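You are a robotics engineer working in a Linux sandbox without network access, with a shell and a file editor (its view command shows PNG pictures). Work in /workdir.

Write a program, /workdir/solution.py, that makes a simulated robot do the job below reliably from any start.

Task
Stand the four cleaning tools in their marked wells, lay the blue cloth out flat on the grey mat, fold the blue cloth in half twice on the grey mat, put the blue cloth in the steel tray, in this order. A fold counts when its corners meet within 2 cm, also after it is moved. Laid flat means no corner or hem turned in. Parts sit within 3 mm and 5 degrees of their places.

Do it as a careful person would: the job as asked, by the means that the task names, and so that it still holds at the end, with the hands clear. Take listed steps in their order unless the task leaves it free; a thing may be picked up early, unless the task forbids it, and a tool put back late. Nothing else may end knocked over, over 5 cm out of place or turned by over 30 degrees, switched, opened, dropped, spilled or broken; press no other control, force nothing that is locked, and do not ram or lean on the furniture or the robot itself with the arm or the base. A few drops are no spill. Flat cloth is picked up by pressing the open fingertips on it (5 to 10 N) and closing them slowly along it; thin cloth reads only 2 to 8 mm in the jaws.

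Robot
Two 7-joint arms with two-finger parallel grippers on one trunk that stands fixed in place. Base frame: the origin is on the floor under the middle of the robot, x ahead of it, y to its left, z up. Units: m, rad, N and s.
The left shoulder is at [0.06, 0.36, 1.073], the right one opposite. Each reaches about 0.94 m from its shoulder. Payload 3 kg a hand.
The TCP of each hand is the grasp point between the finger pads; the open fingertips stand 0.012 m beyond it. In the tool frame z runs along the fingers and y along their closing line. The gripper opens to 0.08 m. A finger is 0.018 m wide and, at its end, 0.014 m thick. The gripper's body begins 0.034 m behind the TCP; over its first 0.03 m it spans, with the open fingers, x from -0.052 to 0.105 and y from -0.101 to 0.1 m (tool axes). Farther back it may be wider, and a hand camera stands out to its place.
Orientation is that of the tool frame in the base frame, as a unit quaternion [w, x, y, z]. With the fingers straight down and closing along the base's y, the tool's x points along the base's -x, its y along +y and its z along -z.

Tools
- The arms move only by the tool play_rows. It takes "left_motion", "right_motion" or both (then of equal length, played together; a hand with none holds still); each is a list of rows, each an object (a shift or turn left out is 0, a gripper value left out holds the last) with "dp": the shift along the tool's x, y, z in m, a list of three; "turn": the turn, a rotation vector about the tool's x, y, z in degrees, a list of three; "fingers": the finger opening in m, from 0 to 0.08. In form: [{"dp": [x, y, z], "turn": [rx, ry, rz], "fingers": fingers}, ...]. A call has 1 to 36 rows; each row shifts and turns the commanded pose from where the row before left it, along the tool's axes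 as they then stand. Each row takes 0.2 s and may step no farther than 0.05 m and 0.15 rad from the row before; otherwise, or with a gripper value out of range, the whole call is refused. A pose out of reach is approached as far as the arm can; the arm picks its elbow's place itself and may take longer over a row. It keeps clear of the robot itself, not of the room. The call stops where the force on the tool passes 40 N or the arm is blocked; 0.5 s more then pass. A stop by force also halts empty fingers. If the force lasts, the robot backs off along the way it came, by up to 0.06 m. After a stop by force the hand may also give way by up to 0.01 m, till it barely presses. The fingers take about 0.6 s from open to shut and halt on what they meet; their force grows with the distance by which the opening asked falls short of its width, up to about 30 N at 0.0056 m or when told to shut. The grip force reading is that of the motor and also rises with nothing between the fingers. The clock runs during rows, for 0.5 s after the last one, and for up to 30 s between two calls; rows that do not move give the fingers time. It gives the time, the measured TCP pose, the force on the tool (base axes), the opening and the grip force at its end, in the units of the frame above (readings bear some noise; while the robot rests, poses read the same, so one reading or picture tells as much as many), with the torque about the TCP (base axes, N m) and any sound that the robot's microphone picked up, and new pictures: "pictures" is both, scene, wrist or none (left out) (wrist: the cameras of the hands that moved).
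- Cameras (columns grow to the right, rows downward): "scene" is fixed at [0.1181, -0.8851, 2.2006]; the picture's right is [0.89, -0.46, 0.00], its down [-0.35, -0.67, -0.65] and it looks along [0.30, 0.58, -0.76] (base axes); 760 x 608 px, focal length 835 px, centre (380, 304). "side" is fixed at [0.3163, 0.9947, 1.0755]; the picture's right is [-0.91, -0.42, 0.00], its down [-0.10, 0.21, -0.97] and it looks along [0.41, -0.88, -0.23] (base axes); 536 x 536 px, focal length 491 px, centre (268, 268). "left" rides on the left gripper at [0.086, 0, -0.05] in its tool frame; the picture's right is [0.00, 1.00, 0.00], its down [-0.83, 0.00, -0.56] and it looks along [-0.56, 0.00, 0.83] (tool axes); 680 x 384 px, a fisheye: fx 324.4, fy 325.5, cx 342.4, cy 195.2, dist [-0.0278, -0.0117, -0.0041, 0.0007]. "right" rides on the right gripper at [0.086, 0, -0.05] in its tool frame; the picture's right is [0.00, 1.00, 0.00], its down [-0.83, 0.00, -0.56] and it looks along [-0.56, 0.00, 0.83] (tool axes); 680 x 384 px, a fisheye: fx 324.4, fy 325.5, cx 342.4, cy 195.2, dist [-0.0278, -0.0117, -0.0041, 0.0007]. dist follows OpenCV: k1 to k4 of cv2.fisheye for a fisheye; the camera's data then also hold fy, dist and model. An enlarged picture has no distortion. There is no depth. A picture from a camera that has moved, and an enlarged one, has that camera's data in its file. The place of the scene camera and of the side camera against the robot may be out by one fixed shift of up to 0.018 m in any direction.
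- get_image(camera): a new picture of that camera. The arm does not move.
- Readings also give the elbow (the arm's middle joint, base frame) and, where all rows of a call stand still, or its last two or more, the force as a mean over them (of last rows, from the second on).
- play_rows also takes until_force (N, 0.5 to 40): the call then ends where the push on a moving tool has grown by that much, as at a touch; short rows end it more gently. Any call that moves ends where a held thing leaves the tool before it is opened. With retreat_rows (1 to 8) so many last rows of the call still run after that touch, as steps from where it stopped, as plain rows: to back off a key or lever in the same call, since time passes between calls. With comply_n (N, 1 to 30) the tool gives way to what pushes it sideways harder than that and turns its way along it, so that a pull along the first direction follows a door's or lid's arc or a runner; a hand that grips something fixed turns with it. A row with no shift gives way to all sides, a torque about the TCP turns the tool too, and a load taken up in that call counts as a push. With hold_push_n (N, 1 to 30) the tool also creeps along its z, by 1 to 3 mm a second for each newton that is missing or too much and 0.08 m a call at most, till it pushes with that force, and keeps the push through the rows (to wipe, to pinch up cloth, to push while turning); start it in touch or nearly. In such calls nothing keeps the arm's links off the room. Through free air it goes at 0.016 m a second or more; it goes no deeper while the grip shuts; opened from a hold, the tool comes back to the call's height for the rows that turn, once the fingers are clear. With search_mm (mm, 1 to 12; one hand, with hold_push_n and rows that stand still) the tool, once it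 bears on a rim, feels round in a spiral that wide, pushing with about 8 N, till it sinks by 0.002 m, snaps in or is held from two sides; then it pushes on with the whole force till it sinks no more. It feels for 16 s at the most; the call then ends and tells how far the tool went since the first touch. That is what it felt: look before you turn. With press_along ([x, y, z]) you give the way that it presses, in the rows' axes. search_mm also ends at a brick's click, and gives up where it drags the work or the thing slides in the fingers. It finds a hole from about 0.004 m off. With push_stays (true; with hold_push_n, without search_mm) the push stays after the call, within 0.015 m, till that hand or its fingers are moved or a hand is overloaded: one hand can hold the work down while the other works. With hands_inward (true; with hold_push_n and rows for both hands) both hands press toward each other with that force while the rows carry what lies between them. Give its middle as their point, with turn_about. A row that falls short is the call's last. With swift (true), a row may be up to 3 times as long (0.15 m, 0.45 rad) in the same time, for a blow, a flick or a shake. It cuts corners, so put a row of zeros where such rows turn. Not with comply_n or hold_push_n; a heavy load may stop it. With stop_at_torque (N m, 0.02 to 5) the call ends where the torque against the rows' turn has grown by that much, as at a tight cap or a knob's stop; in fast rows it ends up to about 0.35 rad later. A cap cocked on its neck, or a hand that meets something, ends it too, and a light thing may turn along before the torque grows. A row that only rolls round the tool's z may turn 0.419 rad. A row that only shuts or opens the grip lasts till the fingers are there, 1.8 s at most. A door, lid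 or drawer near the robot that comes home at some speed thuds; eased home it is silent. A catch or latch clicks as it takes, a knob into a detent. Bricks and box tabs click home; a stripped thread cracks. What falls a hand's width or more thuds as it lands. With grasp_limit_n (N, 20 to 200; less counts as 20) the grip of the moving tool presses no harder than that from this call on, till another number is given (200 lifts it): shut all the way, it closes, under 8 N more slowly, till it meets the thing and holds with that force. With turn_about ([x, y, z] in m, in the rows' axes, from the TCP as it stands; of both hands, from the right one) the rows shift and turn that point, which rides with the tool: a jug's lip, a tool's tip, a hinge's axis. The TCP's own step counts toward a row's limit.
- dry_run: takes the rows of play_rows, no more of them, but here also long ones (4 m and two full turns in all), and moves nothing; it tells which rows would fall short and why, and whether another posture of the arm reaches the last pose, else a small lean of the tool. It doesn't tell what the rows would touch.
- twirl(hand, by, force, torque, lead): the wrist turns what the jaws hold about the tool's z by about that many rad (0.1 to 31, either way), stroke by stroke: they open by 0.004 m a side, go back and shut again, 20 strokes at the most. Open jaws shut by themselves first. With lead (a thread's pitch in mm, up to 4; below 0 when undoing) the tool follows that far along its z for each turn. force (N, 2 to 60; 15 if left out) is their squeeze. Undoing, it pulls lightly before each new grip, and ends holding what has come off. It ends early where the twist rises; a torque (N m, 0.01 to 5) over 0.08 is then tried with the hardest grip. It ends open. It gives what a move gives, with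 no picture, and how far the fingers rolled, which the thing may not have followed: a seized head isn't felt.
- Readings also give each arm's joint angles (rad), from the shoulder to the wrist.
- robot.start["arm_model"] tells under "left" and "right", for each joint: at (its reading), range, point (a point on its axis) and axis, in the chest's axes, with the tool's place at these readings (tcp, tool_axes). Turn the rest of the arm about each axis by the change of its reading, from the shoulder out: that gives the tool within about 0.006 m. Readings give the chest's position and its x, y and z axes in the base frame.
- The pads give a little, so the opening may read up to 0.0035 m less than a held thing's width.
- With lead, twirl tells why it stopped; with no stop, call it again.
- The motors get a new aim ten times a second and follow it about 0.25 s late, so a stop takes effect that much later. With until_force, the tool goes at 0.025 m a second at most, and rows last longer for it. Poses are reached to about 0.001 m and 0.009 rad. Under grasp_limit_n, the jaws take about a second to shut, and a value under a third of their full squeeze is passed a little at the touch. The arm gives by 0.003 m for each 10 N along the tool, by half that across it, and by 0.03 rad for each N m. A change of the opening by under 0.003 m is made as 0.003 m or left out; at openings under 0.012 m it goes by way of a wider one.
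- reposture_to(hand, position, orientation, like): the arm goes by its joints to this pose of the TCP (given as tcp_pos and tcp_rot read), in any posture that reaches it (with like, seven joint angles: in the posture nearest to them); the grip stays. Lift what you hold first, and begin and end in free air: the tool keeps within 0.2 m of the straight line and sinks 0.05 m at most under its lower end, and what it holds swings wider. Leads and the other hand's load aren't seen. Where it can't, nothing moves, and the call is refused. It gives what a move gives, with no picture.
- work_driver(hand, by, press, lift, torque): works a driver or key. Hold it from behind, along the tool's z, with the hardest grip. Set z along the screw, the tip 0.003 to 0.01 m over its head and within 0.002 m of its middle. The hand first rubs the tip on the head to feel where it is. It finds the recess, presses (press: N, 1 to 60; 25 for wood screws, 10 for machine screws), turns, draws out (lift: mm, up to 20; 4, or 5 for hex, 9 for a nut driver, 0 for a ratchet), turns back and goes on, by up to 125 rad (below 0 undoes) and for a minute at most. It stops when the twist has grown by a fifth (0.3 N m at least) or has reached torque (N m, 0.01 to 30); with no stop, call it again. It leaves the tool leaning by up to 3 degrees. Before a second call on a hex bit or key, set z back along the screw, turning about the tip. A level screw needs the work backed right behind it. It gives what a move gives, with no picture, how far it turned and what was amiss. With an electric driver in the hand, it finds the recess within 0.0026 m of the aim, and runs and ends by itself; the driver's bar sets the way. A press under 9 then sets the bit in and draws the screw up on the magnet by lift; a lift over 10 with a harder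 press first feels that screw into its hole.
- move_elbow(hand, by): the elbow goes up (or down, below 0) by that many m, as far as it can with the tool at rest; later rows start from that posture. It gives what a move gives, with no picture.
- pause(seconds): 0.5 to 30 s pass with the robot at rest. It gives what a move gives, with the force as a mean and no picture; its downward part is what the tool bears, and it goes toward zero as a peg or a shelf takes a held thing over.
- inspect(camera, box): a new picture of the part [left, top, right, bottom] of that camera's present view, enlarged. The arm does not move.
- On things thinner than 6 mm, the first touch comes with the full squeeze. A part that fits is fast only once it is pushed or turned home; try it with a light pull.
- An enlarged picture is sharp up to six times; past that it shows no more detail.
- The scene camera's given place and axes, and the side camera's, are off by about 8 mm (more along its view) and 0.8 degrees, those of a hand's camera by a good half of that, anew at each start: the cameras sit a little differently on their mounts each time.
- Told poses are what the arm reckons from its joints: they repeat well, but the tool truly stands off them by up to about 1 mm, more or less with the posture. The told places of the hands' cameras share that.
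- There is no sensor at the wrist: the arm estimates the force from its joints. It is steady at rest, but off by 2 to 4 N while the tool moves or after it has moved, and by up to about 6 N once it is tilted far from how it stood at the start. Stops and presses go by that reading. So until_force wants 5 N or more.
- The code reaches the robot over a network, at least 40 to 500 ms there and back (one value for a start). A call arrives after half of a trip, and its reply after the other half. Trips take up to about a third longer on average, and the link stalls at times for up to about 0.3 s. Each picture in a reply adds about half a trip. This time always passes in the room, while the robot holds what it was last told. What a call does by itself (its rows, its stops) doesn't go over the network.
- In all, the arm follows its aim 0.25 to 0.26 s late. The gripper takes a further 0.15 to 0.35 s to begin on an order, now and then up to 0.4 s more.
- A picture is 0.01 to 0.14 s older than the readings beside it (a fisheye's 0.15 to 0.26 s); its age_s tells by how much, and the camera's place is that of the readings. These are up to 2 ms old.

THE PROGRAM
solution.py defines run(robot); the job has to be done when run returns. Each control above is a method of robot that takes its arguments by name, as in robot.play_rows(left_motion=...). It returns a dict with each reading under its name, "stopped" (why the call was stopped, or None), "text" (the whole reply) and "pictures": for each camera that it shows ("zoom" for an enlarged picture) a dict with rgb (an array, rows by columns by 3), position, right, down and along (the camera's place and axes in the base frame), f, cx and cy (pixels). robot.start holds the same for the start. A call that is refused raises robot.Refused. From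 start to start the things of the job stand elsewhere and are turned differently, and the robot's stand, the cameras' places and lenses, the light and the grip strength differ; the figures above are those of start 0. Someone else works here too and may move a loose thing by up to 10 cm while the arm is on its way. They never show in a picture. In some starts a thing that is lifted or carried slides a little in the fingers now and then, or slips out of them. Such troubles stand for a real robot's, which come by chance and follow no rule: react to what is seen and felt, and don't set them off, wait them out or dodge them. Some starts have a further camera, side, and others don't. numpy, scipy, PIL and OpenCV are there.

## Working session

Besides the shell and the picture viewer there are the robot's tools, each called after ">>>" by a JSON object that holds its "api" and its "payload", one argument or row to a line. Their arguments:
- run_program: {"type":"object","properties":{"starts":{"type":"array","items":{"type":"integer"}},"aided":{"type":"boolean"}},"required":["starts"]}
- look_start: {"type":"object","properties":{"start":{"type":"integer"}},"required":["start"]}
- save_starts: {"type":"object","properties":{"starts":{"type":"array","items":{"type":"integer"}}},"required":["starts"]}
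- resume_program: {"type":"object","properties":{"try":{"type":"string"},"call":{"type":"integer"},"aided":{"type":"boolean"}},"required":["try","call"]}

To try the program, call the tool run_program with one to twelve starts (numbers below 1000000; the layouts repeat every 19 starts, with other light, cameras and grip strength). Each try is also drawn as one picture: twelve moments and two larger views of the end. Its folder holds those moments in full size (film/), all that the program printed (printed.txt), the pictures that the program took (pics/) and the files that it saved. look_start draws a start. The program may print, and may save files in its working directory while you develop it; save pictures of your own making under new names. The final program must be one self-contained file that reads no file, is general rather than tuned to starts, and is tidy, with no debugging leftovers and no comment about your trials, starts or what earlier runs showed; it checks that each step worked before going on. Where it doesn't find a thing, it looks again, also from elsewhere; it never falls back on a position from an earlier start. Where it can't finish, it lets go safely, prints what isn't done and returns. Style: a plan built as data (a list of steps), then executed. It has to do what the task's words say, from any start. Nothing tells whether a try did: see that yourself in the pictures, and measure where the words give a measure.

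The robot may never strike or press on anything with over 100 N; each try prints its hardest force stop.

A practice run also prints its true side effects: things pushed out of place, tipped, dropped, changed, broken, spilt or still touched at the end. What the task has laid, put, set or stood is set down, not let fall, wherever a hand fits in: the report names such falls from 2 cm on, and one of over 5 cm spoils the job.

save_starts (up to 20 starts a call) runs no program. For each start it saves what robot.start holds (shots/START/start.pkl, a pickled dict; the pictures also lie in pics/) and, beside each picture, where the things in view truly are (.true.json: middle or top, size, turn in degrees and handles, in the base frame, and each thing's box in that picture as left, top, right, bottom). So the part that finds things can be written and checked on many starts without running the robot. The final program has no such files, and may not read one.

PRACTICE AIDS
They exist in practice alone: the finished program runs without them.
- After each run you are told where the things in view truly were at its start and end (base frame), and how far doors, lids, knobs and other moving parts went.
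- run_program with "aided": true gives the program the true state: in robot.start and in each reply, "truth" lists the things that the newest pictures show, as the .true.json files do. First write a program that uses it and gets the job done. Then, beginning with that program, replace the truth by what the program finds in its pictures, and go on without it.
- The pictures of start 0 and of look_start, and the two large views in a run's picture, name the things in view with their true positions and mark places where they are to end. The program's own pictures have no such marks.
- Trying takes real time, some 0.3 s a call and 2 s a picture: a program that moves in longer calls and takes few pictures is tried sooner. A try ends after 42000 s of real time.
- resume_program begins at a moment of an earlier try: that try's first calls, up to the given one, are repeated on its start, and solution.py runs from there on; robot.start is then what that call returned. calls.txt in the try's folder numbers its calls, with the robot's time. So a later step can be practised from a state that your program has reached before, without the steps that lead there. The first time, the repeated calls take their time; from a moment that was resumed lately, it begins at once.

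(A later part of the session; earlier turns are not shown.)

```bash
cd /workdir; ls; ls dev dev/p; wc -l dev/p/*.py; cat dev/build.sh
```

```text
dev
pics
runs
shots
solution.py
start0
dev:
S.pkl
base.py
base2.py
base3.py
base4.py
base5.py
base6.py
base7.py
base8.py
base9.py
brs.py
brs2.py
build.sh
cam.py
crop.py
dr.py
dr2.py
draw_off_mat.txt
edg.py
f2.py
f90.py
fh.py
fh2.py
final_076.py
final_085.py
final_086.py
fl.py
fn.py
gaps.py
l.sh
lay.py
lay2.py
lay3.py
lg.sh
m.py
m0.jpg
m1.jpg
m2.jpg
m3.jpg
marg.py
mk.sh
mkres.py
mont.py
n.py
nset.py
o.jpg
o1.jpg
o2.jpg
off.py
p
p_035
p_039
p_040
p_052
p_063
p_074
p_085
p_086
p_090
pick.py
pin.sh
rimt.py
six.py
smoke.py
sub.py
sumr.py
t1.py
t2.py
t3.py
t4.py
t5.py
t6.py
t7.py
t8.py
t9.py
top.py
tr.py
x_cloth.py
x_collect.py
x_drop.py
x_h.py
x_k.py
x_kin.py
x_lay.py
x_log.py
x_pin.py
x_pinch.py
x_pk.py
x_prof.py
x_rel.py
x_res.py
x_tools.py
x_tuft.py
zb.py
zm.py
zz.py

dev/p:
10_core.py
20_mat.py
30_tools.py
40_survey.py
50_rack.py
60_cloth_sight.py
70_cloth.py
90_plan.py
  308 dev/p/10_core.py
  109 dev/p/20_mat.py
  314 dev/p/30_tools.py
   62 dev/p/40_survey.py
  336 dev/p/50_rack.py
  111 dev/p/60_cloth_sight.py
  414 dev/p/70_cloth.py
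   63 dev/p/90_plan.py
 1717 total
#!/bin/bash
# build.sh [extra dev file]: concatenates dev/p/*.py (and the extra) into solution.py
cd /workdir; python3 - "$@" <<'PY'
import glob,sys,ast
s='\n\n'.join(open(f).read().rstrip('\n')+'\n' for f in sorted(glob.glob('dev/p/*.py'))+sys.argv[1:])
ast.parse(s); open('solution.py','w').write(s); print(s.count('\n'),'lines')
PY
date
```

```bash
cd /workdir; cat dev/p/50_rack.py
```

```text
# ---------------------------------------------------------------------------- standing the tools

TOOL_SEARCHES = (   # views, and the middle and reach of the area searched, from the middle of the mat
    ((Pose(vec(0.1, 0.26, 0.3), 90), Pose(vec(-0.12, 0.26, 0.3), 90), Pose(vec(-0.16, 0.35, 0.3), 0)),
     vec(0.05, 0.33, 0), (0.3, 0.18)),
    ((Pose(vec(0.02, 0.35, 0.32), 0), Pose(vec(0, 0.36, 0.32), -90), Pose(vec(-0.16, 0.36, 0.32), -90)),
     vec(0.05, 0.24, 0), (0.32, 0.32)),
    ((Pose(vec(-0.2, 0.05, 0.36), 0), Pose(vec(0, 0.05, 0.36), 0), Pose(vec(0, 0.1, 0.36), -90),
      Pose(vec(0, 0.46, 0.36), 90), Pose(vec(-0.15, 0.5, 0.36), 0)),
     vec(0.05, 0.2, 0), (0.34, 0.55)),
)
CLOSE_VIEWS = (Pose(vec(0, 0.02, 0.19), -90), Pose(vec(0, 0, 0.19), 0), Pose(vec(0, -0.02, 0.19), 80))
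HOME = Pose(vec(0.7, 0.36, 0.36), 0)        # high over everything on the bench
HOME_POSTURE = (0, 0.3, 0, 1.7, 0, 1.15, 0)
OVER_TOOLS = 0.15       # a height at which the fingers pass over all the tools
BODY = vec(-0.052, 0, -0.3), vec(0.105, 0.101, -0.034)


def clearance(pose, opening, points):
    """The least distance between the hand and some points; below 0 if one is inside."""
    local = (points - pose.at) @ pose.axes
    local[:, 1] = abs(local[:, 1])
    flare = 0.5 * np.clip(FINGERTIP - local[:, 2:], 0, 0.046) * Y
    finger = vec(-0.01, opening / 2, -0.034), vec(0.01, opening / 2 + 0.014, FINGERTIP) + flare
    gaps = [np.maximum(low - local, local - high) for low, high in (BODY, finger)]
    return min((np.linalg.norm(gap.clip(0), axis=1) + gap.max(1).clip(None, 0)).min() for gap in gaps)


def lowest(pose):
    """The height of the lowest corner of the hand's body."""
    return min((pose.at + pose.axes @ vec(end[0], 0, BODY[1][2]))[2] for end in BODY)


def setting_pose(goal, held, yaw):
    """The pose in which the hand gives a held tool a stance."""
    plumb = Pose(np.zeros(3), yaw)
    axes = Rotation.align_vectors([goal.axis], [held.in_room(plumb).axis])[0].as_matrix() @ plumb.axes
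    return Pose.of(goal.foot - axes @ held.foot, axes, yaw)


def distance_to_line(points, start, end):
    along = np.clip((points - start) @ (end - start) / np.sum((end - start) ** 2), 0, 1)
    return np.linalg.norm(points - start - np.outer(along, end - start), axis=1).min()


class Racking:
    """Stands the tools in their wells, with the left hand."""

    def __init__(self, arms, scene):
        self.arms, self.scene = arms, scene
        self.tried = []     # the grips so far; one that comes up again has not worked

    @property
    def pose(self):
        return self.arms.pose("left")

    @property
    def holding(self):
        return self.arms.opening("left") > 0.003 and self.arms.reply["left_grasp_force"] > 10

    def seat(self, tool):
        return Stance(self.scene.wells[tool] + WELL_FLOOR * Z, Z)

    def seated(self, tool):
        return tool in self.scene.stances and np.allclose(self.scene.stances[tool].foot, self.seat(tool).foot)

    def at_a_well(self, stance):
        return any(apart(stance.foot, well) < tool.foot_radius + 0.008 for tool, well in self.scene.wells.items())

    def settled(self, tool, stance):
        """A stance that is about upright, set in the tool's well or else on the bench, the mat
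        or the plate that bears the wells."""
        wells, foot = np.array(list(self.scene.wells.values())), stance.foot
        if stance.standing and apart(stance.at(0.06), self.scene.wells[tool]) < 0.004:
            return self.seat(tool)
        if stance.axis[2] < 0.97 or self.at_a_well(stance):
            return stance
        on_plate = ((wells.min(0) - 0.035 < foot) & (foot < wells.max(0) + 0.035))[:2].all()
        on_mat = (abs(foot - self.scene.mat) < MAT_HALF)[:2].all()
        return Stance(level(foot) + (WELL_FLOOR * on_plate + MAT_TOP * on_mat) * Z, Z)

    def unwind(self):
        """Brings the arm back to its usual posture if the hand's turns have wound the shoulder up."""
        if abs(self.arms.reply["left_joint angles"][0]) > 1.4:
            way = [self.arms.in_reach("left", self.pose.at_height(0.3)), HOME]
            self.arms.follow({"left": way}, [1, 1], roughly=True)
            self.arms.reposture("left", HOME, HOME_POSTURE)

    def travel(self, goal, fingers=None):
        """Goes over the tools to a pose, and turns only where the leaflet is well away."""
        line = self.scene.mat[0] + 0.1
        start, end = (pose.at_height(max(pose.at[2], OVER_TOOLS + 0.0015 * np.linalg.norm(pose.tilt)))
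                      for pose in (self.pose, goal))
        way = [start] + [pose.moved(min(0, line - pose.at[0]) * X) for pose in (start, end)] + [end, goal]
        self.arms.follow({"left": way}, [1] * len(way), fingers)

    def feel_way(self, goal, force, step=0.005):
        """Goes slowly to a pose; tells whether the hand met something on the way."""
        count = int(np.linalg.norm(goal.at - self.pose.at) / step) + 1
        return self.arms.play(self.arms.rows({"left": [goal]}, [count]), until_force=force) is not None

    def note(self, tool, views, grid):
        """Looks for a tool in some views; tells whether it was found."""
        self.scene.stances.pop(tool, None)
        stance = find_tool(views, tool, grid, np.array(list(self.scene.wells.values())))
        if stance:
            self.scene.stances[tool] = self.settled(tool, stance)
        return stance is not None

    def find_tools(self):
        """Finds the tools that are not in their wells yet, from more and more places if need be."""
        mat, views = self.scene.mat, []
        missing = [tool for tool in TOOLS if not self.seated(tool)]
        for poses, middle, reach in TOOL_SEARCHES:
            if missing:
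                self.travel(self.arms.in_reach("left", poses[0].moved(mat)), WIDE_OPEN)
                views += look_round(self.arms, "left", mat, poses)
                missing = [tool for tool in missing if not self.note(tool, views, Grid(mat + middle, *reach, 0.004))]

    def inspect(self, tool):
        """Measures a tool from close above it."""
        middle = level(self.scene.stances[tool].at(tool.length / 2))
        over = middle + min(0, self.scene.mat[0] + 0.1 - middle[0]) * X
        self.travel(self.arms.in_reach("left", CLOSE_VIEWS[0].moved(over)), WIDE_OPEN)
        if not self.note(tool, look_round(self.arms, "left", over, CLOSE_VIEWS), Grid(middle, 0.09, 0.09, 0.003)):
            raise Trouble(f"the {tool.name} is not where it was")

    def rate(self, pose, opening, stance, obstacles):
        """How good a pose is for taking or setting down a tool: by the room round the hand,
        the camera's sight of the tool, the turn of the wrist and the failures with it."""
        above = pose.moved(0.06 * Z)
        reachable = self.arms.reaches("left", pose) and self.arms.reaches("left", above)
        if not reachable or self.arms.allowed_yaw("left", pose) != pose.yaw:
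            return -np.inf
        room = min(clearance(pose.moved(lift * Z), opening, obstacles) for lift in (0, 0.025, 0.06))
        sight = distance_to_line(obstacles, stance.foot + 0.03 * stance.axis, above.at + above.axes @ CAMERA)
        failures = sum(apart(pose.at, old.at) < 0.008 and abs(pose.axes - old.axes).max() < 0.15 for old in self.tried)
        return (100 * min(room, 0.008) + 10 * min(room, 0.02) + 10 * min(sight, 0.02)
                - abs(pose.yaw) / 1500 - 0.5 * failures)

    def plan(self, tool):
        """(rating, pose for taking a standing tool, yaw for setting it into its well)."""
        stance, seat, obstacles, plans = self.scene.stances[tool], self.seat(tool), self.scene.obstacles(tool), []
        if distance_to_line(obstacles, seat.at(0.02), seat.at(tool.length)) < tool.foot_radius + 0.002:
            return -np.inf, None, None      # another tool blocks its well
        for pitch in (0, 6, -6, 12, -12, 18, -18, 24, -24, 32, 40):
            held = Stance(-tool.grip * Z, Z).in_hand(Pose(np.zeros(3), 0).leant(pitch, 0))
            grips = [setting_pose(stance, held, yaw) for yaw in range(-195, 120, 15)]
            taking, grip = max(((self.rate(grip, tool.opening, stance, obstacles), grip) for grip in grips),
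                               key=itemgetter(0))
            setting, yaw = max((self.rate(setting_pose(seat, held, other.yaw), tool.opening, seat, obstacles)
                                - abs(other.yaw - grip.yaw) / 1500, other.yaw) for other in grips)
            plans.append((min(taking, setting) + 0.1 * max(taking, setting) - abs(pitch) / 80, grip, yaw))
        return max(plans, key=itemgetter(0))

    def sight(self, tool, stance, reach):
        """Measures a tool again from where the hand is; gives None if it is not about there."""
        view = self.arms.look("left")
        heights = ABOVE_RIM if self.at_a_well(stance) else WHOLE
        found = fit_level([view], tool, stance, heights, reach + 0.003)
        there = paint_match(view, tool, found[None], heights)[0] > 0.6 and apart(found.foot, stance.foot) < reach
        return found if there else None

    def take(self, tool, grip, opening, hover):
        """Grips a tool, feeling the way down from a place over it, and gives its stance in the hand."""
        stance = self.scene.stances[tool]
        held = stance.in_hand(grip)
        self.unwind()
        self.tried.append(grip)
        self.travel(grip.moved(hover + 0.02 * Z), WIDE_OPEN)
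        stance = self.sight(tool, stance, 0.01)
        if not stance:
            raise Trouble(f"the {tool.name} is not where it was")
        grip = grip.to(stance.foot - grip.axes @ held.foot)
        self.arms.move({"left": grip.moved(hover)}, fingers=opening)
        self.arms.set_fingers(["left"], opening)
        if self.feel_way(grip, 6) and self.pose.at[2] > min(grip.at[2] + 0.01, 0.03):
            raise Trouble(f"the hand met something on its way down to the {tool.name}")
        self.arms.set_fingers(["left"], 0)
        if not 0.004 < self.arms.opening("left") < opening - 0.008:
            raise Trouble(f"the fingers missed the {tool.name}")
        return held

    def look_at_held(self, tool, held):
        """Checks that the tool is still in the hand; gives its stance there, and the view."""
        view = self.arms.look("left")
        if not self.holding:
            raise Trouble(f"the {tool.name} slipped out of the fingers")
        return fit_held(view, tool, self.pose, held), view

    def route(self, tool, held, end):
        """The lowest and shortest clear way for a held tool, from here to over a pose."""
        obstacles = self.scene.obstacles(tool)

        def clear(start, goal):
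            poses = [start.blend(goal, share) for share in np.linspace(0, 1, 20)]
            return all(clearance(pose, tool.opening - 0.016, obstacles) > 0.008
                       and distance_to_line(obstacles, held.in_room(pose).foot + tool.radius_above(0) * Z, pose.at)
                       > tool.radius_above(0) + 0.007 for pose in poses)

        for height in (0.038, 0.135):
            start, goal = (pose.moved((height - held.in_room(pose).foot[2]) * Z) for pose in (self.pose, end))
            shifts = sorted(Grid(np.zeros(3), 0.12, 0.12, 0.04).points.reshape(-1, 3), key=np.linalg.norm)
            for shift, share in itertools.product(shifts, (0.5, 0, 1)):
                turned_so = start.blend(goal, share)
                via = turned_so.to(start.blend(goal, 0.5).at + shift)
                if self.arms.reaches("left", via) and clear(start, via) and clear(via, goal):
                    return [start, via, goal]
        return [start, start.blend(goal, 0.5), goal]

    def carry(self, tool, held, end):
        start, via, goal = self.route(tool, Stance(held.at(-tool.sag), held.axis), end)
        self.arms.move({"left": start}, 0.015)
        legs = [int(apart(one.at, other.at) / 0.02) + 1 for one, other in ((start, via), (via, goal))]
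        self.arms.follow({"left": [via, goal]}, legs)

    def insert(self, tool, held, yaw):
        """Lowers the tool into its well, and aims anew after each touch of the rim; gives up
        if it hangs askew. Gives the tool's stance in the hand, and whether it went in."""
        seat = self.seat(tool)
        for miss in (0 * X, 0 * X, *(0.0015 * heading(yaw + turn) for turn in (0, 180, 90, 270))):
            held, view = self.look_at_held(tool, held)
            if paint_match(view, tool, held.in_room(self.pose)[None], (0, 0.03))[0] < 0.4:
                break
            self.arms.move({"left": setting_pose(seat, held, yaw).moved(0.028 * Z)}, 0.015)
            held, view = self.look_at_held(tool, held)
            foot = fit_level([view], tool, held.in_room(self.pose), (0, 0.03)).foot
            well, _ = find_well([view], tool, seat.foot, (0.003, 0.003), 0.0002, level(view.camera()[0] - foot))
            self.arms.move({"left": self.pose.moved(level(well - foot) + miss - 0.004 * Z)}, 0.002)
            self.feel_way(self.pose.moved((WELL_FLOOR - 0.003 - held.in_room(self.pose).foot[2]) * Z), 9, 0.003)
            if held.in_room(self.pose).foot[2] < WELL_FLOOR + 0.007:
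                return held, True
            self.arms.move({"left": self.pose.moved(0.014 * Z)}, 0.007)
        return held, False

    def let_go(self, tool):
        self.arms.set_fingers(["left"], tool.opening)
        self.arms.move({"left": self.pose.moved(0.06 * Z)}, 0.02)
        self.arms.set_fingers(["left"], WIDE_OPEN)

    def stand_in_well(self, tool, grip, yaw):
        held = self.take(tool, grip, tool.opening, 0.05 * self.scene.stances[tool].axis)
        self.carry(tool, held, setting_pose(self.seat(tool), held, yaw))
        held, went_in = self.insert(tool, held, yaw)
        if not went_in:
            on_mat = setting_pose(max(self.places_on_mat(tool), key=itemgetter(0))[1], held, 0)
            self.carry(tool, held, on_mat)
            self.feel_way(on_mat.moved(-0.01 * Z), 6)
        self.let_go(tool)
        if not self.sight(tool, self.seat(tool), 0.008):
            raise Trouble(f"the {tool.name} did not go into its well")
        self.scene.stances[tool] = self.seat(tool)

    def grips_on_fallen(self, tool, stance, heights, pitches):
        """(rating, grip, opening) for grips across a fallen tool."""
        obstacles = self.scene.obstacles(tool)
        for height, turn, pitch in itertools.product(heights, range(-360, 361, 180), pitches):
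            at, yaw = stance.at(height), bearing(stance.axis) + turn
            grip = Pose(level(at) + max(at[2], 0.018) * Z, yaw).leant(pitch, yaw)
            opening = 2 * tool.radius_near(height) + 0.018
            if lowest(grip) > 0.006:
                rating = min(self.rate(grip, opening, stance, obstacles), 0.8)
                yield rating - abs(height - 0.035) - abs(pitch) / 900, grip, opening

    def places_on_mat(self, tool):
        """(rating, stance) for standing a tool on the mat, or laying it where it can be stood up from."""
        obstacles = self.scene.obstacles(tool)
        for x, y in itertools.product((-0.12, -0.04), (0.06, 0, -0.06)):
            spot = self.scene.mat + vec(x, y, MAT_TOP)
            room = min(0.15, distance_to_line(obstacles, spot, spot + 0.01 * X)) - 0.1 * abs(y) + 0.01 * x
            yield 0.4 + room, Stance(spot, Z)
            for turn in (-90, 90):
                axis = heading(bearing(spot - SHOULDER["left"]) + turn)
                lying = Stance(spot + tool.radius_above(0) * Z - tool.length / 2 * axis, axis)
                if any(rating > 0.6 and lying.in_hand(grip).axis[0] < 0
                       for rating, grip, _ in self.grips_on_fallen(tool, lying, [tool.grip], [-42])):
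                    yield room, lying

    def rescues(self, tool):
        """Ways to take a fallen tool to the mat, as (rating, grip, opening, pose for letting go).
        It is stood up where the grip allows that, and else laid down to be gripped anew."""
        stance, places = self.scene.stances[tool], list(self.places_on_mat(tool))
        grips = self.grips_on_fallen(tool, stance, (tool.grip, 0.045, 0.03, 0.012), (0, 17, -14, -28, -42))
        for (rating, grip, opening), (bonus, goal) in itertools.product([g for g in grips if g[0] > -2], places):
            held, outward = stance.in_hand(grip), bearing(goal.foot - SHOULDER["left"])
            for end in (setting_pose(goal, held, outward + turn) for turn in (-90, 90)):
                if lowest(end) > 0.006 and np.linalg.norm(end.tilt) < 55 and self.arms.reaches("left", end):
                    yield rating + bonus, grip, opening, end

    def rescue(self, tool):
        self.inspect(tool)
        if self.scene.stances[tool].standing:
            return
        rating, grip, opening, end = max(self.rescues(tool), key=itemgetter(0), default=(-np.inf,) * 4)
        if rating < -1:
            raise Trouble(f"there is no room to take the fallen {tool.name}")
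        held = self.take(tool, grip, opening, 0.11 * Z)
        self.arms.move({"left": self.pose.moved(0.06 * Z)}, 0.015)
        self.travel(end.moved(0.025 * Z))
        self.feel_way(end.moved(-0.01 * Z), 6, 0.003)
        self.scene.stances[tool] = self.settled(tool, held.in_room(self.pose))
        self.arms.move({"left": self.pose.moved(0.001 * Z)})
        self.arms.set_fingers(["left"], min(WIDE_OPEN, opening + 0.02))
        self.arms.move({"left": self.pose.moved(-0.05 * self.pose.axes[:, 2])}, 0.015)

    def next_move(self):
        waiting = [tool for tool in self.scene.stances if not self.seated(tool)]
        fallen = {tool: max((way[0] for way in self.rescues(tool)), default=-np.inf)
                  for tool in waiting if not self.scene.stances[tool].standing}
        plans = [(tool, *self.plan(tool)) for tool in waiting if tool not in fallen]
        tool, rating, grip, yaw = max(plans, key=lambda plan: min(plan[1], 1.1) - plan[0].length,
                                      default=(None, -1, None, None))
        if fallen and (rating < 0 or max(fallen.values()) > 0.45):
            self.rescue(max(fallen, key=fallen.get))
        elif rating < 0:
            raise Trouble(f"there is no room to take the {tool.name}")
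        else:
            self.stand_in_well(tool, grip, yaw)

    def stand_all(self):
        self.find_tools()
        for _ in range(3 * len(TOOLS)):
            if not all(map(self.seated, self.scene.stances)):
                self.next_move()
        missing = [tool.name for tool in TOOLS if not self.seated(tool)]
        if missing:
            raise Trouble(f"the {missing[0]} is not in its well")
        self.unwind()

    def recover(self):
        """Frees the hand after trouble, without letting anything fall."""
        if self.holding:
            self.feel_way(self.pose.at_height(0.015), 6)
        self.arms.set_fingers(["left"], np.clip(self.arms.opening("left") + 0.016, 0.04, WIDE_OPEN))
        self.arms.rise(["left"], OVER_TOOLS + 0.03)
        self.unwind()
```

```bash
cd /workdir; cat dev/p/10_core.py dev/p/90_plan.py; cat dev/smoke.py
```

```text
"""Stands four cleaning tools in their wells, then lays out, folds and puts away a cloth.

Places are given as (x, y, height): x and y in the robot's base frame, the height above the
bench top. Lengths are in metres and angles in degrees. All is found with the hand cameras.
"""
import itertools
import re
from dataclasses import dataclass, field
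from functools import cached_property, partial
from operator import itemgetter

import cv2
import numpy as np
from scipy.ndimage import gaussian_filter1d
from scipy.optimize import least_squares
from scipy.spatial.transform import Rotation

X, Y, Z = np.eye(3)
HANDS = ("left", "right")
SIDE = {"left": 1, "right": -1}

SHOULDER = {hand: np.array([0.06, 0.36 * SIDE[hand], 1.073]) for hand in HANDS}
WRIST_REACH = 0.708             # farthest distance of the wrist from the shoulder
FINGERTIP = 0.012               # the fingertips stand this far beyond the TCP
USUAL_BENCH_HEIGHT = 0.74       # where the search for the bench top begins
WIDE_OPEN = 0.08
CAMERA = np.array([0.086, 0, -0.05])      # the hand camera's place in the hand
OUT_OF_REACH = "a pose is out of reach"


class Trouble(Exception):
    """A step did not work out."""


# ---------------------------------------------------------------------------- geometry

def vec(*values):
    return np.array(values, float)


def unit(v):
    return v / (np.linalg.norm(v, axis=-1, keepdims=True) + 1e-15)


def level(p):
    """The point of the bench top under p."""
    return vec(p[0], p[1], 0)


def apart(p, q):
    """Distance as seen from above."""
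    return float(np.hypot(p[0] - q[0], p[1] - q[1]))


def heading(angle):
    return vec(np.cos(np.radians(angle)), np.sin(np.radians(angle)), 0)


def bearing(v):
    return float(np.degrees(np.arctan2(v[1], v[0])))


def wrap(angle, period=360):
    return (angle + period / 2) % period - period / 2


def turned(rotation_vector):
    return Rotation.from_rotvec(rotation_vector, degrees=True).as_matrix()


@dataclass(frozen=True)
class Pose:
    """A hand's pose. At yaw 0 the fingers close along y and the camera is on the near side;
    the tilt is a level rotation vector that swings the fingers away from straight down."""
    at: np.ndarray
    yaw: float
    tilt: np.ndarray = field(default_factory=lambda: np.zeros(3))

    @staticmethod
    def of(at, axes, near_yaw):
        swing = np.cross(-Z, axes[:, 2])
        tilt = unit(swing) * np.degrees(np.arctan2(np.linalg.norm(swing), -axes[2, 2]))
        return Pose(at, near_yaw + wrap(bearing(turned(-tilt) @ -axes[:, 0]) - near_yaw), tilt)

    @cached_property
    def axes(self):
        return turned(self.tilt) @ turned(self.yaw * Z) @ np.diag([-1.0, 1.0, -1.0])

    def to(self, at):
        return Pose(at, self.yaw, self.tilt)

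    def moved(self, shift):
        return self.to(self.at + shift)

    def at_height(self, height):
        return self.to(level(self.at) + height * Z)

    def leant(self, angle, toward):
        """The same pose with the fingers swung by an angle toward a bearing."""
        return Pose(self.at, self.yaw, self.tilt + angle * np.cross(heading(toward), Z))

    def blend(self, other, share):
        return Pose(self.at + share * (other.at - self.at),
                    self.yaw + share * (other.yaw - self.yaw),
                    self.tilt + share * (other.tilt - self.tilt))


# ---------------------------------------------------------------------------- cameras

class View:
    """A picture of a hand camera, with the correction of that camera's mount."""

    def __init__(self, arms, hand, picture):
        self.arms, self.hand, self.picture = arms, hand, picture
        self.tool_axes = arms.pose(hand).axes
        self.rgb = np.asarray(picture["rgb"], np.float32)

    def camera(self):
        """The camera's place, and its axes (right, down, along) as columns."""
        mount, told = self.arms.mount[self.hand], self.picture
        place = told["position"] + self.tool_axes @ mount[:3] - self.arms.bench_height * Z
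        axes = np.column_stack([told["right"], told["down"], told["along"]])
        return place, turned(self.tool_axes @ mount[3:]) @ axes

    def _lens(self, angle):
        return angle * np.polyval([*self.picture["dist"][::-1], 1], angle ** 2)

    def pixels(self, points):
        place, axes = self.camera()
        x, y, z = np.moveaxis((points - place) @ axes, -1, 0)
        radius = np.hypot(x, y) + 1e-12
        scale = self._lens(np.minimum(np.arctan2(radius, z), 1.3)) / radius
        told = self.picture
        return np.stack([told["cx"] + told["f"] * x * scale,
                         told["cy"] + told["fy"] * y * scale], -1)

    def rays(self, pixels):
        told = self.picture
        x, y = (pixels[..., 0] - told["cx"]) / told["f"], (pixels[..., 1] - told["cy"]) / told["fy"]
        radius = np.hypot(x, y) + 1e-12
        table = np.linspace(0, 1.3, 400)
        angle = np.interp(radius, self._lens(table), table)
        scale = np.sin(angle) / radius
        return np.stack([x * scale, y * scale, np.cos(angle)], -1) @ self.camera()[1].T

    def points(self, pixels, height):
        """Where the pixels' rays meet a level plane."""
        place, rays = self.camera()[0], self.rays(pixels)
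        return place + rays * ((height - place[2]) / rays[..., 2])[..., None]

    def shows(self, points):
        """Which points lie inside the lens's circle and are not hidden by the hand."""
        u, v = np.moveaxis(self.pixels(points), -1, 0)
        u, rows = u - self.picture["cx"], self.rgb.shape[0]
        return ((np.hypot(u, v - self.picture["cy"]) < 325) & (v > 2)
                & (v < np.where(abs(u) < 70, rows - 12, 268)))

    def colours(self, points):
        """White-balanced colours at an array of points."""
        pixels = self.pixels(points).reshape(-1, 2)
        table = np.resize(pixels, (len(pixels) // 1000 + 1, 1000, 2)).astype(np.float32)
        colours = cv2.remap(self.rgb, table, None, cv2.INTER_LINEAR).reshape(-1, 3)[:len(pixels)]
        return colours.reshape(points.shape) / self.arms.grey[self.hand]


class Grid:
    """A level raster of points round a centre; rows run along x and columns along y."""

    def __init__(self, centre, reach_x, reach_y, step):
        self.step = step
        half_x, half_y = round(reach_x / step), round(reach_y / step)
        self.origin = centre - step * vec(half_x, half_y, 0)
        rows, columns = np.mgrid[:2 * half_x + 1, :2 * half_y + 1]
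        self.points = self.place(rows, columns)

    def place(self, row, column):
        return self.origin + self.step * (np.multiply.outer(row, X) + np.multiply.outer(column, Y))

    def best(self, score):
        return self.place(*np.unravel_index(np.argmax(score), score.shape))


# ---------------------------------------------------------------------------- arms

class Arms:
    """Moves both hands and takes their pictures."""

    def __init__(self, robot):
        self.robot, self.reply = robot, robot.start
        self.bench_height = USUAL_BENCH_HEIGHT
        self.mount = {hand: np.zeros(6) for hand in HANDS}
        self.grey = {hand: np.full(3, 140.0, np.float32) for hand in HANDS}
        self.yaw = dict.fromkeys(HANDS, 0.0)

    def pose(self, hand):
        w, x, y, z = self.reply[hand + "_tcp_rot"]
        axes = Rotation.from_quat([x, y, z, w]).as_matrix()
        return Pose.of(self.reply[hand + "_tcp_pos"] - self.bench_height * Z, axes, self.yaw[hand])

    def opening(self, hand):
        return self.reply[hand + "_opening"]

    def push(self, hand):
        return self.reply[hand + "_force"][2]

    def reaches(self, hand, pose, limit=WRIST_REACH):
        fingers = pose.axes[:, 2]
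        arm = pose.at + self.bench_height * Z - 0.207 * fingers - SHOULDER[hand]
        along = arm @ fingers
        return np.hypot(along, np.linalg.norm(arm - along * fingers) - 0.088) < limit

    @staticmethod
    def allowed_yaw(hand, pose):
        """The yaw nearest to the pose's that the wrist allows, with some room to spare."""
        limits = bearing(pose.at - SHOULDER[hand]) + SIDE[hand] * vec(-185, 100)
        return np.clip(pose.yaw, *sorted(limits))

    def in_reach(self, hand, pose):
        """The pose, leant outward no more than the arm needs."""
        outward = bearing(pose.at - SHOULDER[hand])
        for angle in range(0, 50, 2):
            if self.reaches(hand, pose.leant(angle, outward)):
                break
        return pose.leant(angle, outward)

    def play(self, rows, pictures="none", persist=False, **options):
        """Plays rows for one hand or both, and gives the reason if they were stopped. With
        persist, they go on when a hold seems lost: thin cloth hardly shows in the jaws."""
        done, total = 0, len(next(iter(rows.values())))
        while done < total:
            part = {hand + "_motion": motion[done:done + 36] for hand, motion in rows.items()}
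            last = done + 36 >= total
            self.reply = self.robot.play_rows(**part, pictures=pictures if last else "none", **options)
            for hand in rows:       # the yaw is counted on past half a turn, from the rows' middle
                self.yaw[hand] -= sum(row["turn"][2] for row in part[hand + "_motion"] if "turn" in row) / 2
                self.yaw[hand] = self.pose(hand).yaw
            stop = self.reply["stopped"] or (OUT_OF_REACH if "out of reach" in self.reply["text"] else None)
            row = re.search(r"row (\d+)", stop or "")
            if stop and not (persist and "left the tool" in stop):
                return stop
            done += int(row.group(1)) if row else 36
        return None

    def rows(self, ways, counts, fingers=None):
        """Rows that lead each hand through its poses, with at least so many rows a leg."""
        now = {hand: self.pose(hand) for hand in ways}
        rows = {hand: [] for hand in ways}
        for leg, count in enumerate(counts):
            for hand, way in ways.items():
                start, goal = now[hand], way[leg]
                angle = np.hypot(goal.yaw - start.yaw, np.linalg.norm(goal.tilt - start.tilt))
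                count = max(count, int(np.linalg.norm(goal.at - start.at) / 0.048) + 1, int(angle / 7.5) + 1)
            for hand, way in ways.items():
                poses = [now[hand].blend(way[leg], k / count) for k in range(count + 1)]
                for before, after in zip(poses, poses[1:]):
                    turn = Rotation.from_matrix(before.axes.T @ after.axes).as_rotvec(degrees=True)
                    row = {"dp": (before.axes.T @ (after.at - before.at)).tolist(), "turn": turn.tolist()}
                    rows[hand].append(row if fingers is None else {**row, "fingers": float(fingers)})
                now[hand] = way[leg]
        return rows

    def follow(self, ways, counts, fingers=None, roughly=False, **options):
        """Leads the hands through free air. A stop on the way is trouble, and so is a pose
        out of reach, unless it is enough to get there roughly."""
        stop = self.play(self.rows(ways, counts, fingers), **options)
        if stop and not (roughly and stop == OUT_OF_REACH):
            raise Trouble(stop)

    def move(self, goals, step=0.04, fingers=None, **options):
        count = max(np.linalg.norm(goal.at - self.pose(hand).at) for hand, goal in goals.items()) / step
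        self.follow({hand: [goal] for hand, goal in goals.items()}, [int(count) + 1], fingers, **options)

    def reposture(self, hand, pose, joints):
        """Takes a hand to a pose through free air, in the posture nearest to some joint angles."""
        orientation = np.roll(Rotation.from_matrix(pose.axes).as_quat(), 1)
        self.reply = self.robot.reposture_to(hand=hand, position=(pose.at + self.bench_height * Z).tolist(),
                                             orientation=orientation.tolist(), like=list(joints))
        self.yaw[hand] = pose.yaw
        if self.reply["stopped"]:
            raise Trouble(self.reply["stopped"])

    def rise(self, hands, height, fingers=None):
        low = [hand for hand in hands if self.pose(hand).at[2] < height - 0.005]
        if low:
            self.move({hand: self.in_reach(hand, self.pose(hand).at_height(height)) for hand in low},
                      0.03, fingers)

    def set_fingers(self, hands, opening, **options):
        self.play({hand: [{"fingers": float(opening)}] for hand in hands}, persist=True, **options)

    def press(self, hands, force):
        for _ in range(4):
            self.play({hand: [{}] * 4 for hand in hands}, persist=True, hold_push_n=force)
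            if min(self.push(hand) for hand in hands) > 0.75 * force:
                return

    def look(self, hand):
        """A picture from where the hand is."""
        self.play({hand: [{}]}, pictures="wrist", persist=True)
        return View(self, hand, self.reply["pictures"][hand])

    def look_from(self, poses):
        """Pictures from a pose of one hand or of both, with the fingers out of the way."""
        goals = {hand: self.in_reach(hand, Pose(pose.at, self.allowed_yaw(hand, pose), pose.tilt))
                 for hand, pose in poses.items()}
        self.move(goals, 0.048, WIDE_OPEN, roughly=True)
        self.play({hand: [{}] for hand in poses}, pictures="wrist")
        return [View(self, hand, self.reply["pictures"][hand]) for hand in poses]
# ---------------------------------------------------------------------------- the plan

@dataclass
class Step:
    """An action with its check, and the way to free the hands after trouble. A step that
    builds on the one before it goes back to that one if its result does not hold any more."""
    goal: str
    action: callable
    recover: callable
    check: callable = lambda: None
    tries: int = 3
    builds_on: bool = False


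def make_plan(robot):
    arms, scene = Arms(robot), Scene()
    racking, folding, stowing = Racking(arms, scene), Folding(arms, scene), Stowing(arms, scene)
    lift_hands = partial(arms.rise, HANDS, 0.2)
    return [
        Step("find the mat and the wells", partial(survey, arms, scene), lift_hands),
        Step("stand the four tools in their wells", racking.stand_all, racking.recover, tries=10),
        Step("set the right camera by the mat", partial(set_right_camera, arms, scene), lift_hands),
        Step("lay the cloth out flat on the mat", folding.lay_out, folding.recover, folding.check_flat, tries=4),
        Step("fold the cloth in half", folding.fold_first, folding.recover, folding.check_half, builds_on=True),
        Step("fold the cloth in half again", folding.fold_second, folding.recover, stowing.check_packet,
             builds_on=True),
        Step("press the corners together", stowing.iron_open_corner, lift_hands, stowing.check_packet, builds_on=True),
        Step("slide the cloth to the bench's edge", stowing.slide_to_edge, stowing.recover, stowing.check_near_edge,
             builds_on=True),
        Step("let its open corner stand out there", stowing.set_overhang, stowing.recover, stowing.check_at_edge,
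             tries=5, builds_on=True),
        Step("put the cloth in the tray", stowing.put_in_tray, stowing.recover, stowing.check_in_tray, builds_on=True),
        Step("leave the cloth folded inside the tray, with the hands clear", partial(park, arms, scene, HANDS),
             lift_hands, stowing.check_tidy, tries=2),
    ]


def works(robot, *actions):
    """Runs some actions; tells whether they all went without trouble."""
    try:
        for action in actions:
            action()
    except (Trouble, robot.Refused, ValueError) as trouble:     # a fit to an empty picture gives a ValueError
        print("Trouble:", trouble)
        return False
    return True


def run(robot):
    plan, index = make_plan(robot), 0
    while index < len(plan) and plan[index].tries > 0:
        step = plan[index]
        step.tries -= 1
        if works(robot, step.action, step.check):
            index += 1
            continue
        works(robot, step.recover)
        while plan[index].builds_on and not works(robot, plan[index - 1].check):
            index -= 1
    for step in plan[index:]:
        print("Not done:", step.goal)
    if index == len(plan):
        print("The job is done.")
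"""runs solution.py against a kinematic dummy that draws a flat scene"""
import pickle,os,sys,numpy as np,cv2
from scipy.spatial.transform import Rotation as Rot
os.makedirs('/tmp/smoke',exist_ok=True); os.chdir('/tmp/smoke')
G={}; exec(compile(open('/workdir/solution.py').read(),'solution.py','exec'),G)
S=pickle.load(open('/workdir/shots/0/start.pkl','rb')); m=np.array([.718,.165,0])
def sq(c,a,b,t=0):
    R=Rot.from_rotvec([0,0,t],degrees=True).as_matrix(); return [m+c+R@np.array([i*a,j*b,0]) for i,j in((1,1),(1,-1),(-1,-1),(-1,1))]
V=lambda x,y:np.array([x,y,0.])
SH={'lay':sq(V(-.1,-.33),.08,.135),'flat':sq(V(-.025,-.026),.137,.137),'half':sq(V(-.1,-.026),.071,.137),'packet':sq(V(-.1,-.095),.071,.071),
    'edge':sq(V(-.085,-.535-.036+.098),.071,.071,33),'tray':sq(V(.145,-.325),.071,.071)}
class Rb:
    class Refused(Exception): pass
    def __init__(s):
        s.start=dict(S); s.o=dict(S); s.state='lay'; s.t=0; s.n=0
    def pic(s,h):
        w,x,y,z=s.o[h+'_tcp_rot']; R=Rot.from_quat([x,y,z,w]).as_matrix(); p=dict(S['pictures'][h])
        p.update(position=s.o[h+'_tcp_pos']+R@[.086,0,-.05],right=R@[0,1,0],down=R@[-.829,0,-.559],along=R@[-.559,0,.829])
        a=G['Arms'].__new__(G['Arms']); a.mount={h:np.zeros(6)}; a.bench_height=.74; v=G['View'].__new__(G['View']); v.arms,v.hand,v.picture,v.tool_axes=a,h,p,R
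        im=np.zeros((384,680,3),np.uint8); im[:]=(150,120,70)
        P=v.points(np.dstack(np.meshgrid(np.arange(680.),np.arange(384.))),0.002); up=v.rays(np.dstack(np.meshgrid(np.arange(680.),np.arange(384.))))[...,2]>0
        def fill(q,c):
            k=~up
            for i in range(4): e=q[(i+1)%4]-q[i]; d=P-q[i]; k=k&(e[0]*d[...,1]-e[1]*d[...,0]<0)
            im[k]=c
        fill(sq(V(.1,0),.33,.535),(60,60,62)); fill(sq(V(0,0),.18,.175),(140,140,140)); fill(sq(V(.145,-.325),.112,.112),(170,150,110)); fill(SH[s.state],(60,100,185))
        p['rgb']=im; return p
    def reposture_to(s,hand,position,orientation,like):
        o=s.o=dict(s.o); o[hand+'_tcp_pos']=np.array(position); o[hand+'_tcp_rot']=np.array(orientation); o['stopped']=None; o['pictures']={}; return o
    def play_rows(s,pictures='none',**k):
        s.n+=1; o=s.o=dict(s.o); hs=[h for h in('left','right') if h+'_motion' in k]
        assert len({len(k[h+'_motion']) for h in hs})==1
        for h in hs:
            w,x,y,z=o[h+'_tcp_rot']; R=Rot.from_quat([x,y,z,w]); p=np.array(o[h+'_tcp_pos']); assert 0<len(k[h+'_motion'])<=36
            for r in k[h+'_motion']:
                dp=np.array(r.get('dp',[0,0,0])); tn=np.array(r.get('turn',[0,0,0])); assert np.linalg.norm(dp)<=.05 and np.linalg.norm(tn)<=8.59,r
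                p=p+R.apply(dp); R=R*Rot.from_rotvec(tn,degrees=True)
                if 'fingers' in r: assert 0<=r['fingers']<=.08; o[h+'_opening']=max(.002,r['fingers'])
            x,y,z,w=R.as_quat(); o[h+'_tcp_rot']=np.array([w,x,y,z]); o[h+'_tcp_pos']=p; o[h+'_force']=np.array([0,0,k.get('hold_push_n',0)])
        o['time_s']+=.5+.2*len(k[hs[0]+'_motion']); o['stopped']=None; o['text']=''
        o['pictures']={h:s.pic(h) for h in hs} if pictures!='none' else {}
        return o
R=Rb()
def sv(arms,scene):
    scene.mat=m; scene.leaflet=np.array([[2.,2,2]])
    for t,x in zip(G['TOOLS'],(.1075,.0335,-.034,-.0955)): scene.wells[t]=m+V(x,.23); scene.stances[t]=G['Stance'](m+[x,.23,.006],np.array([0,0,1.]))
G['survey']=sv
def after(c,n,st):
    f=getattr(G[c],n)
    def g(s,*a): r=f(s,*a); R.state=st if c!='Folding' or n!='draw_over_mat' else {'lay':'flat','flat':'half'}[R.state]; return r
    setattr(G[c],n,g)
after('Folding','draw_over_mat',0); after('Folding','fold_second','packet'); after('Stowing','slide_to_edge','edge'); after('Stowing','put_in_tray','tray')
if len(sys.argv)>1: G['run']=G.get('_run',G['run']); np.seterr(all='raise')
G['run'](R); print(R.n,'calls',round(R.o['time_s']),'s')
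if os.path.exists('log.txt') and 'Traceback' in open('log.txt').read(): print(open('log.txt').read()[-1200:])
```

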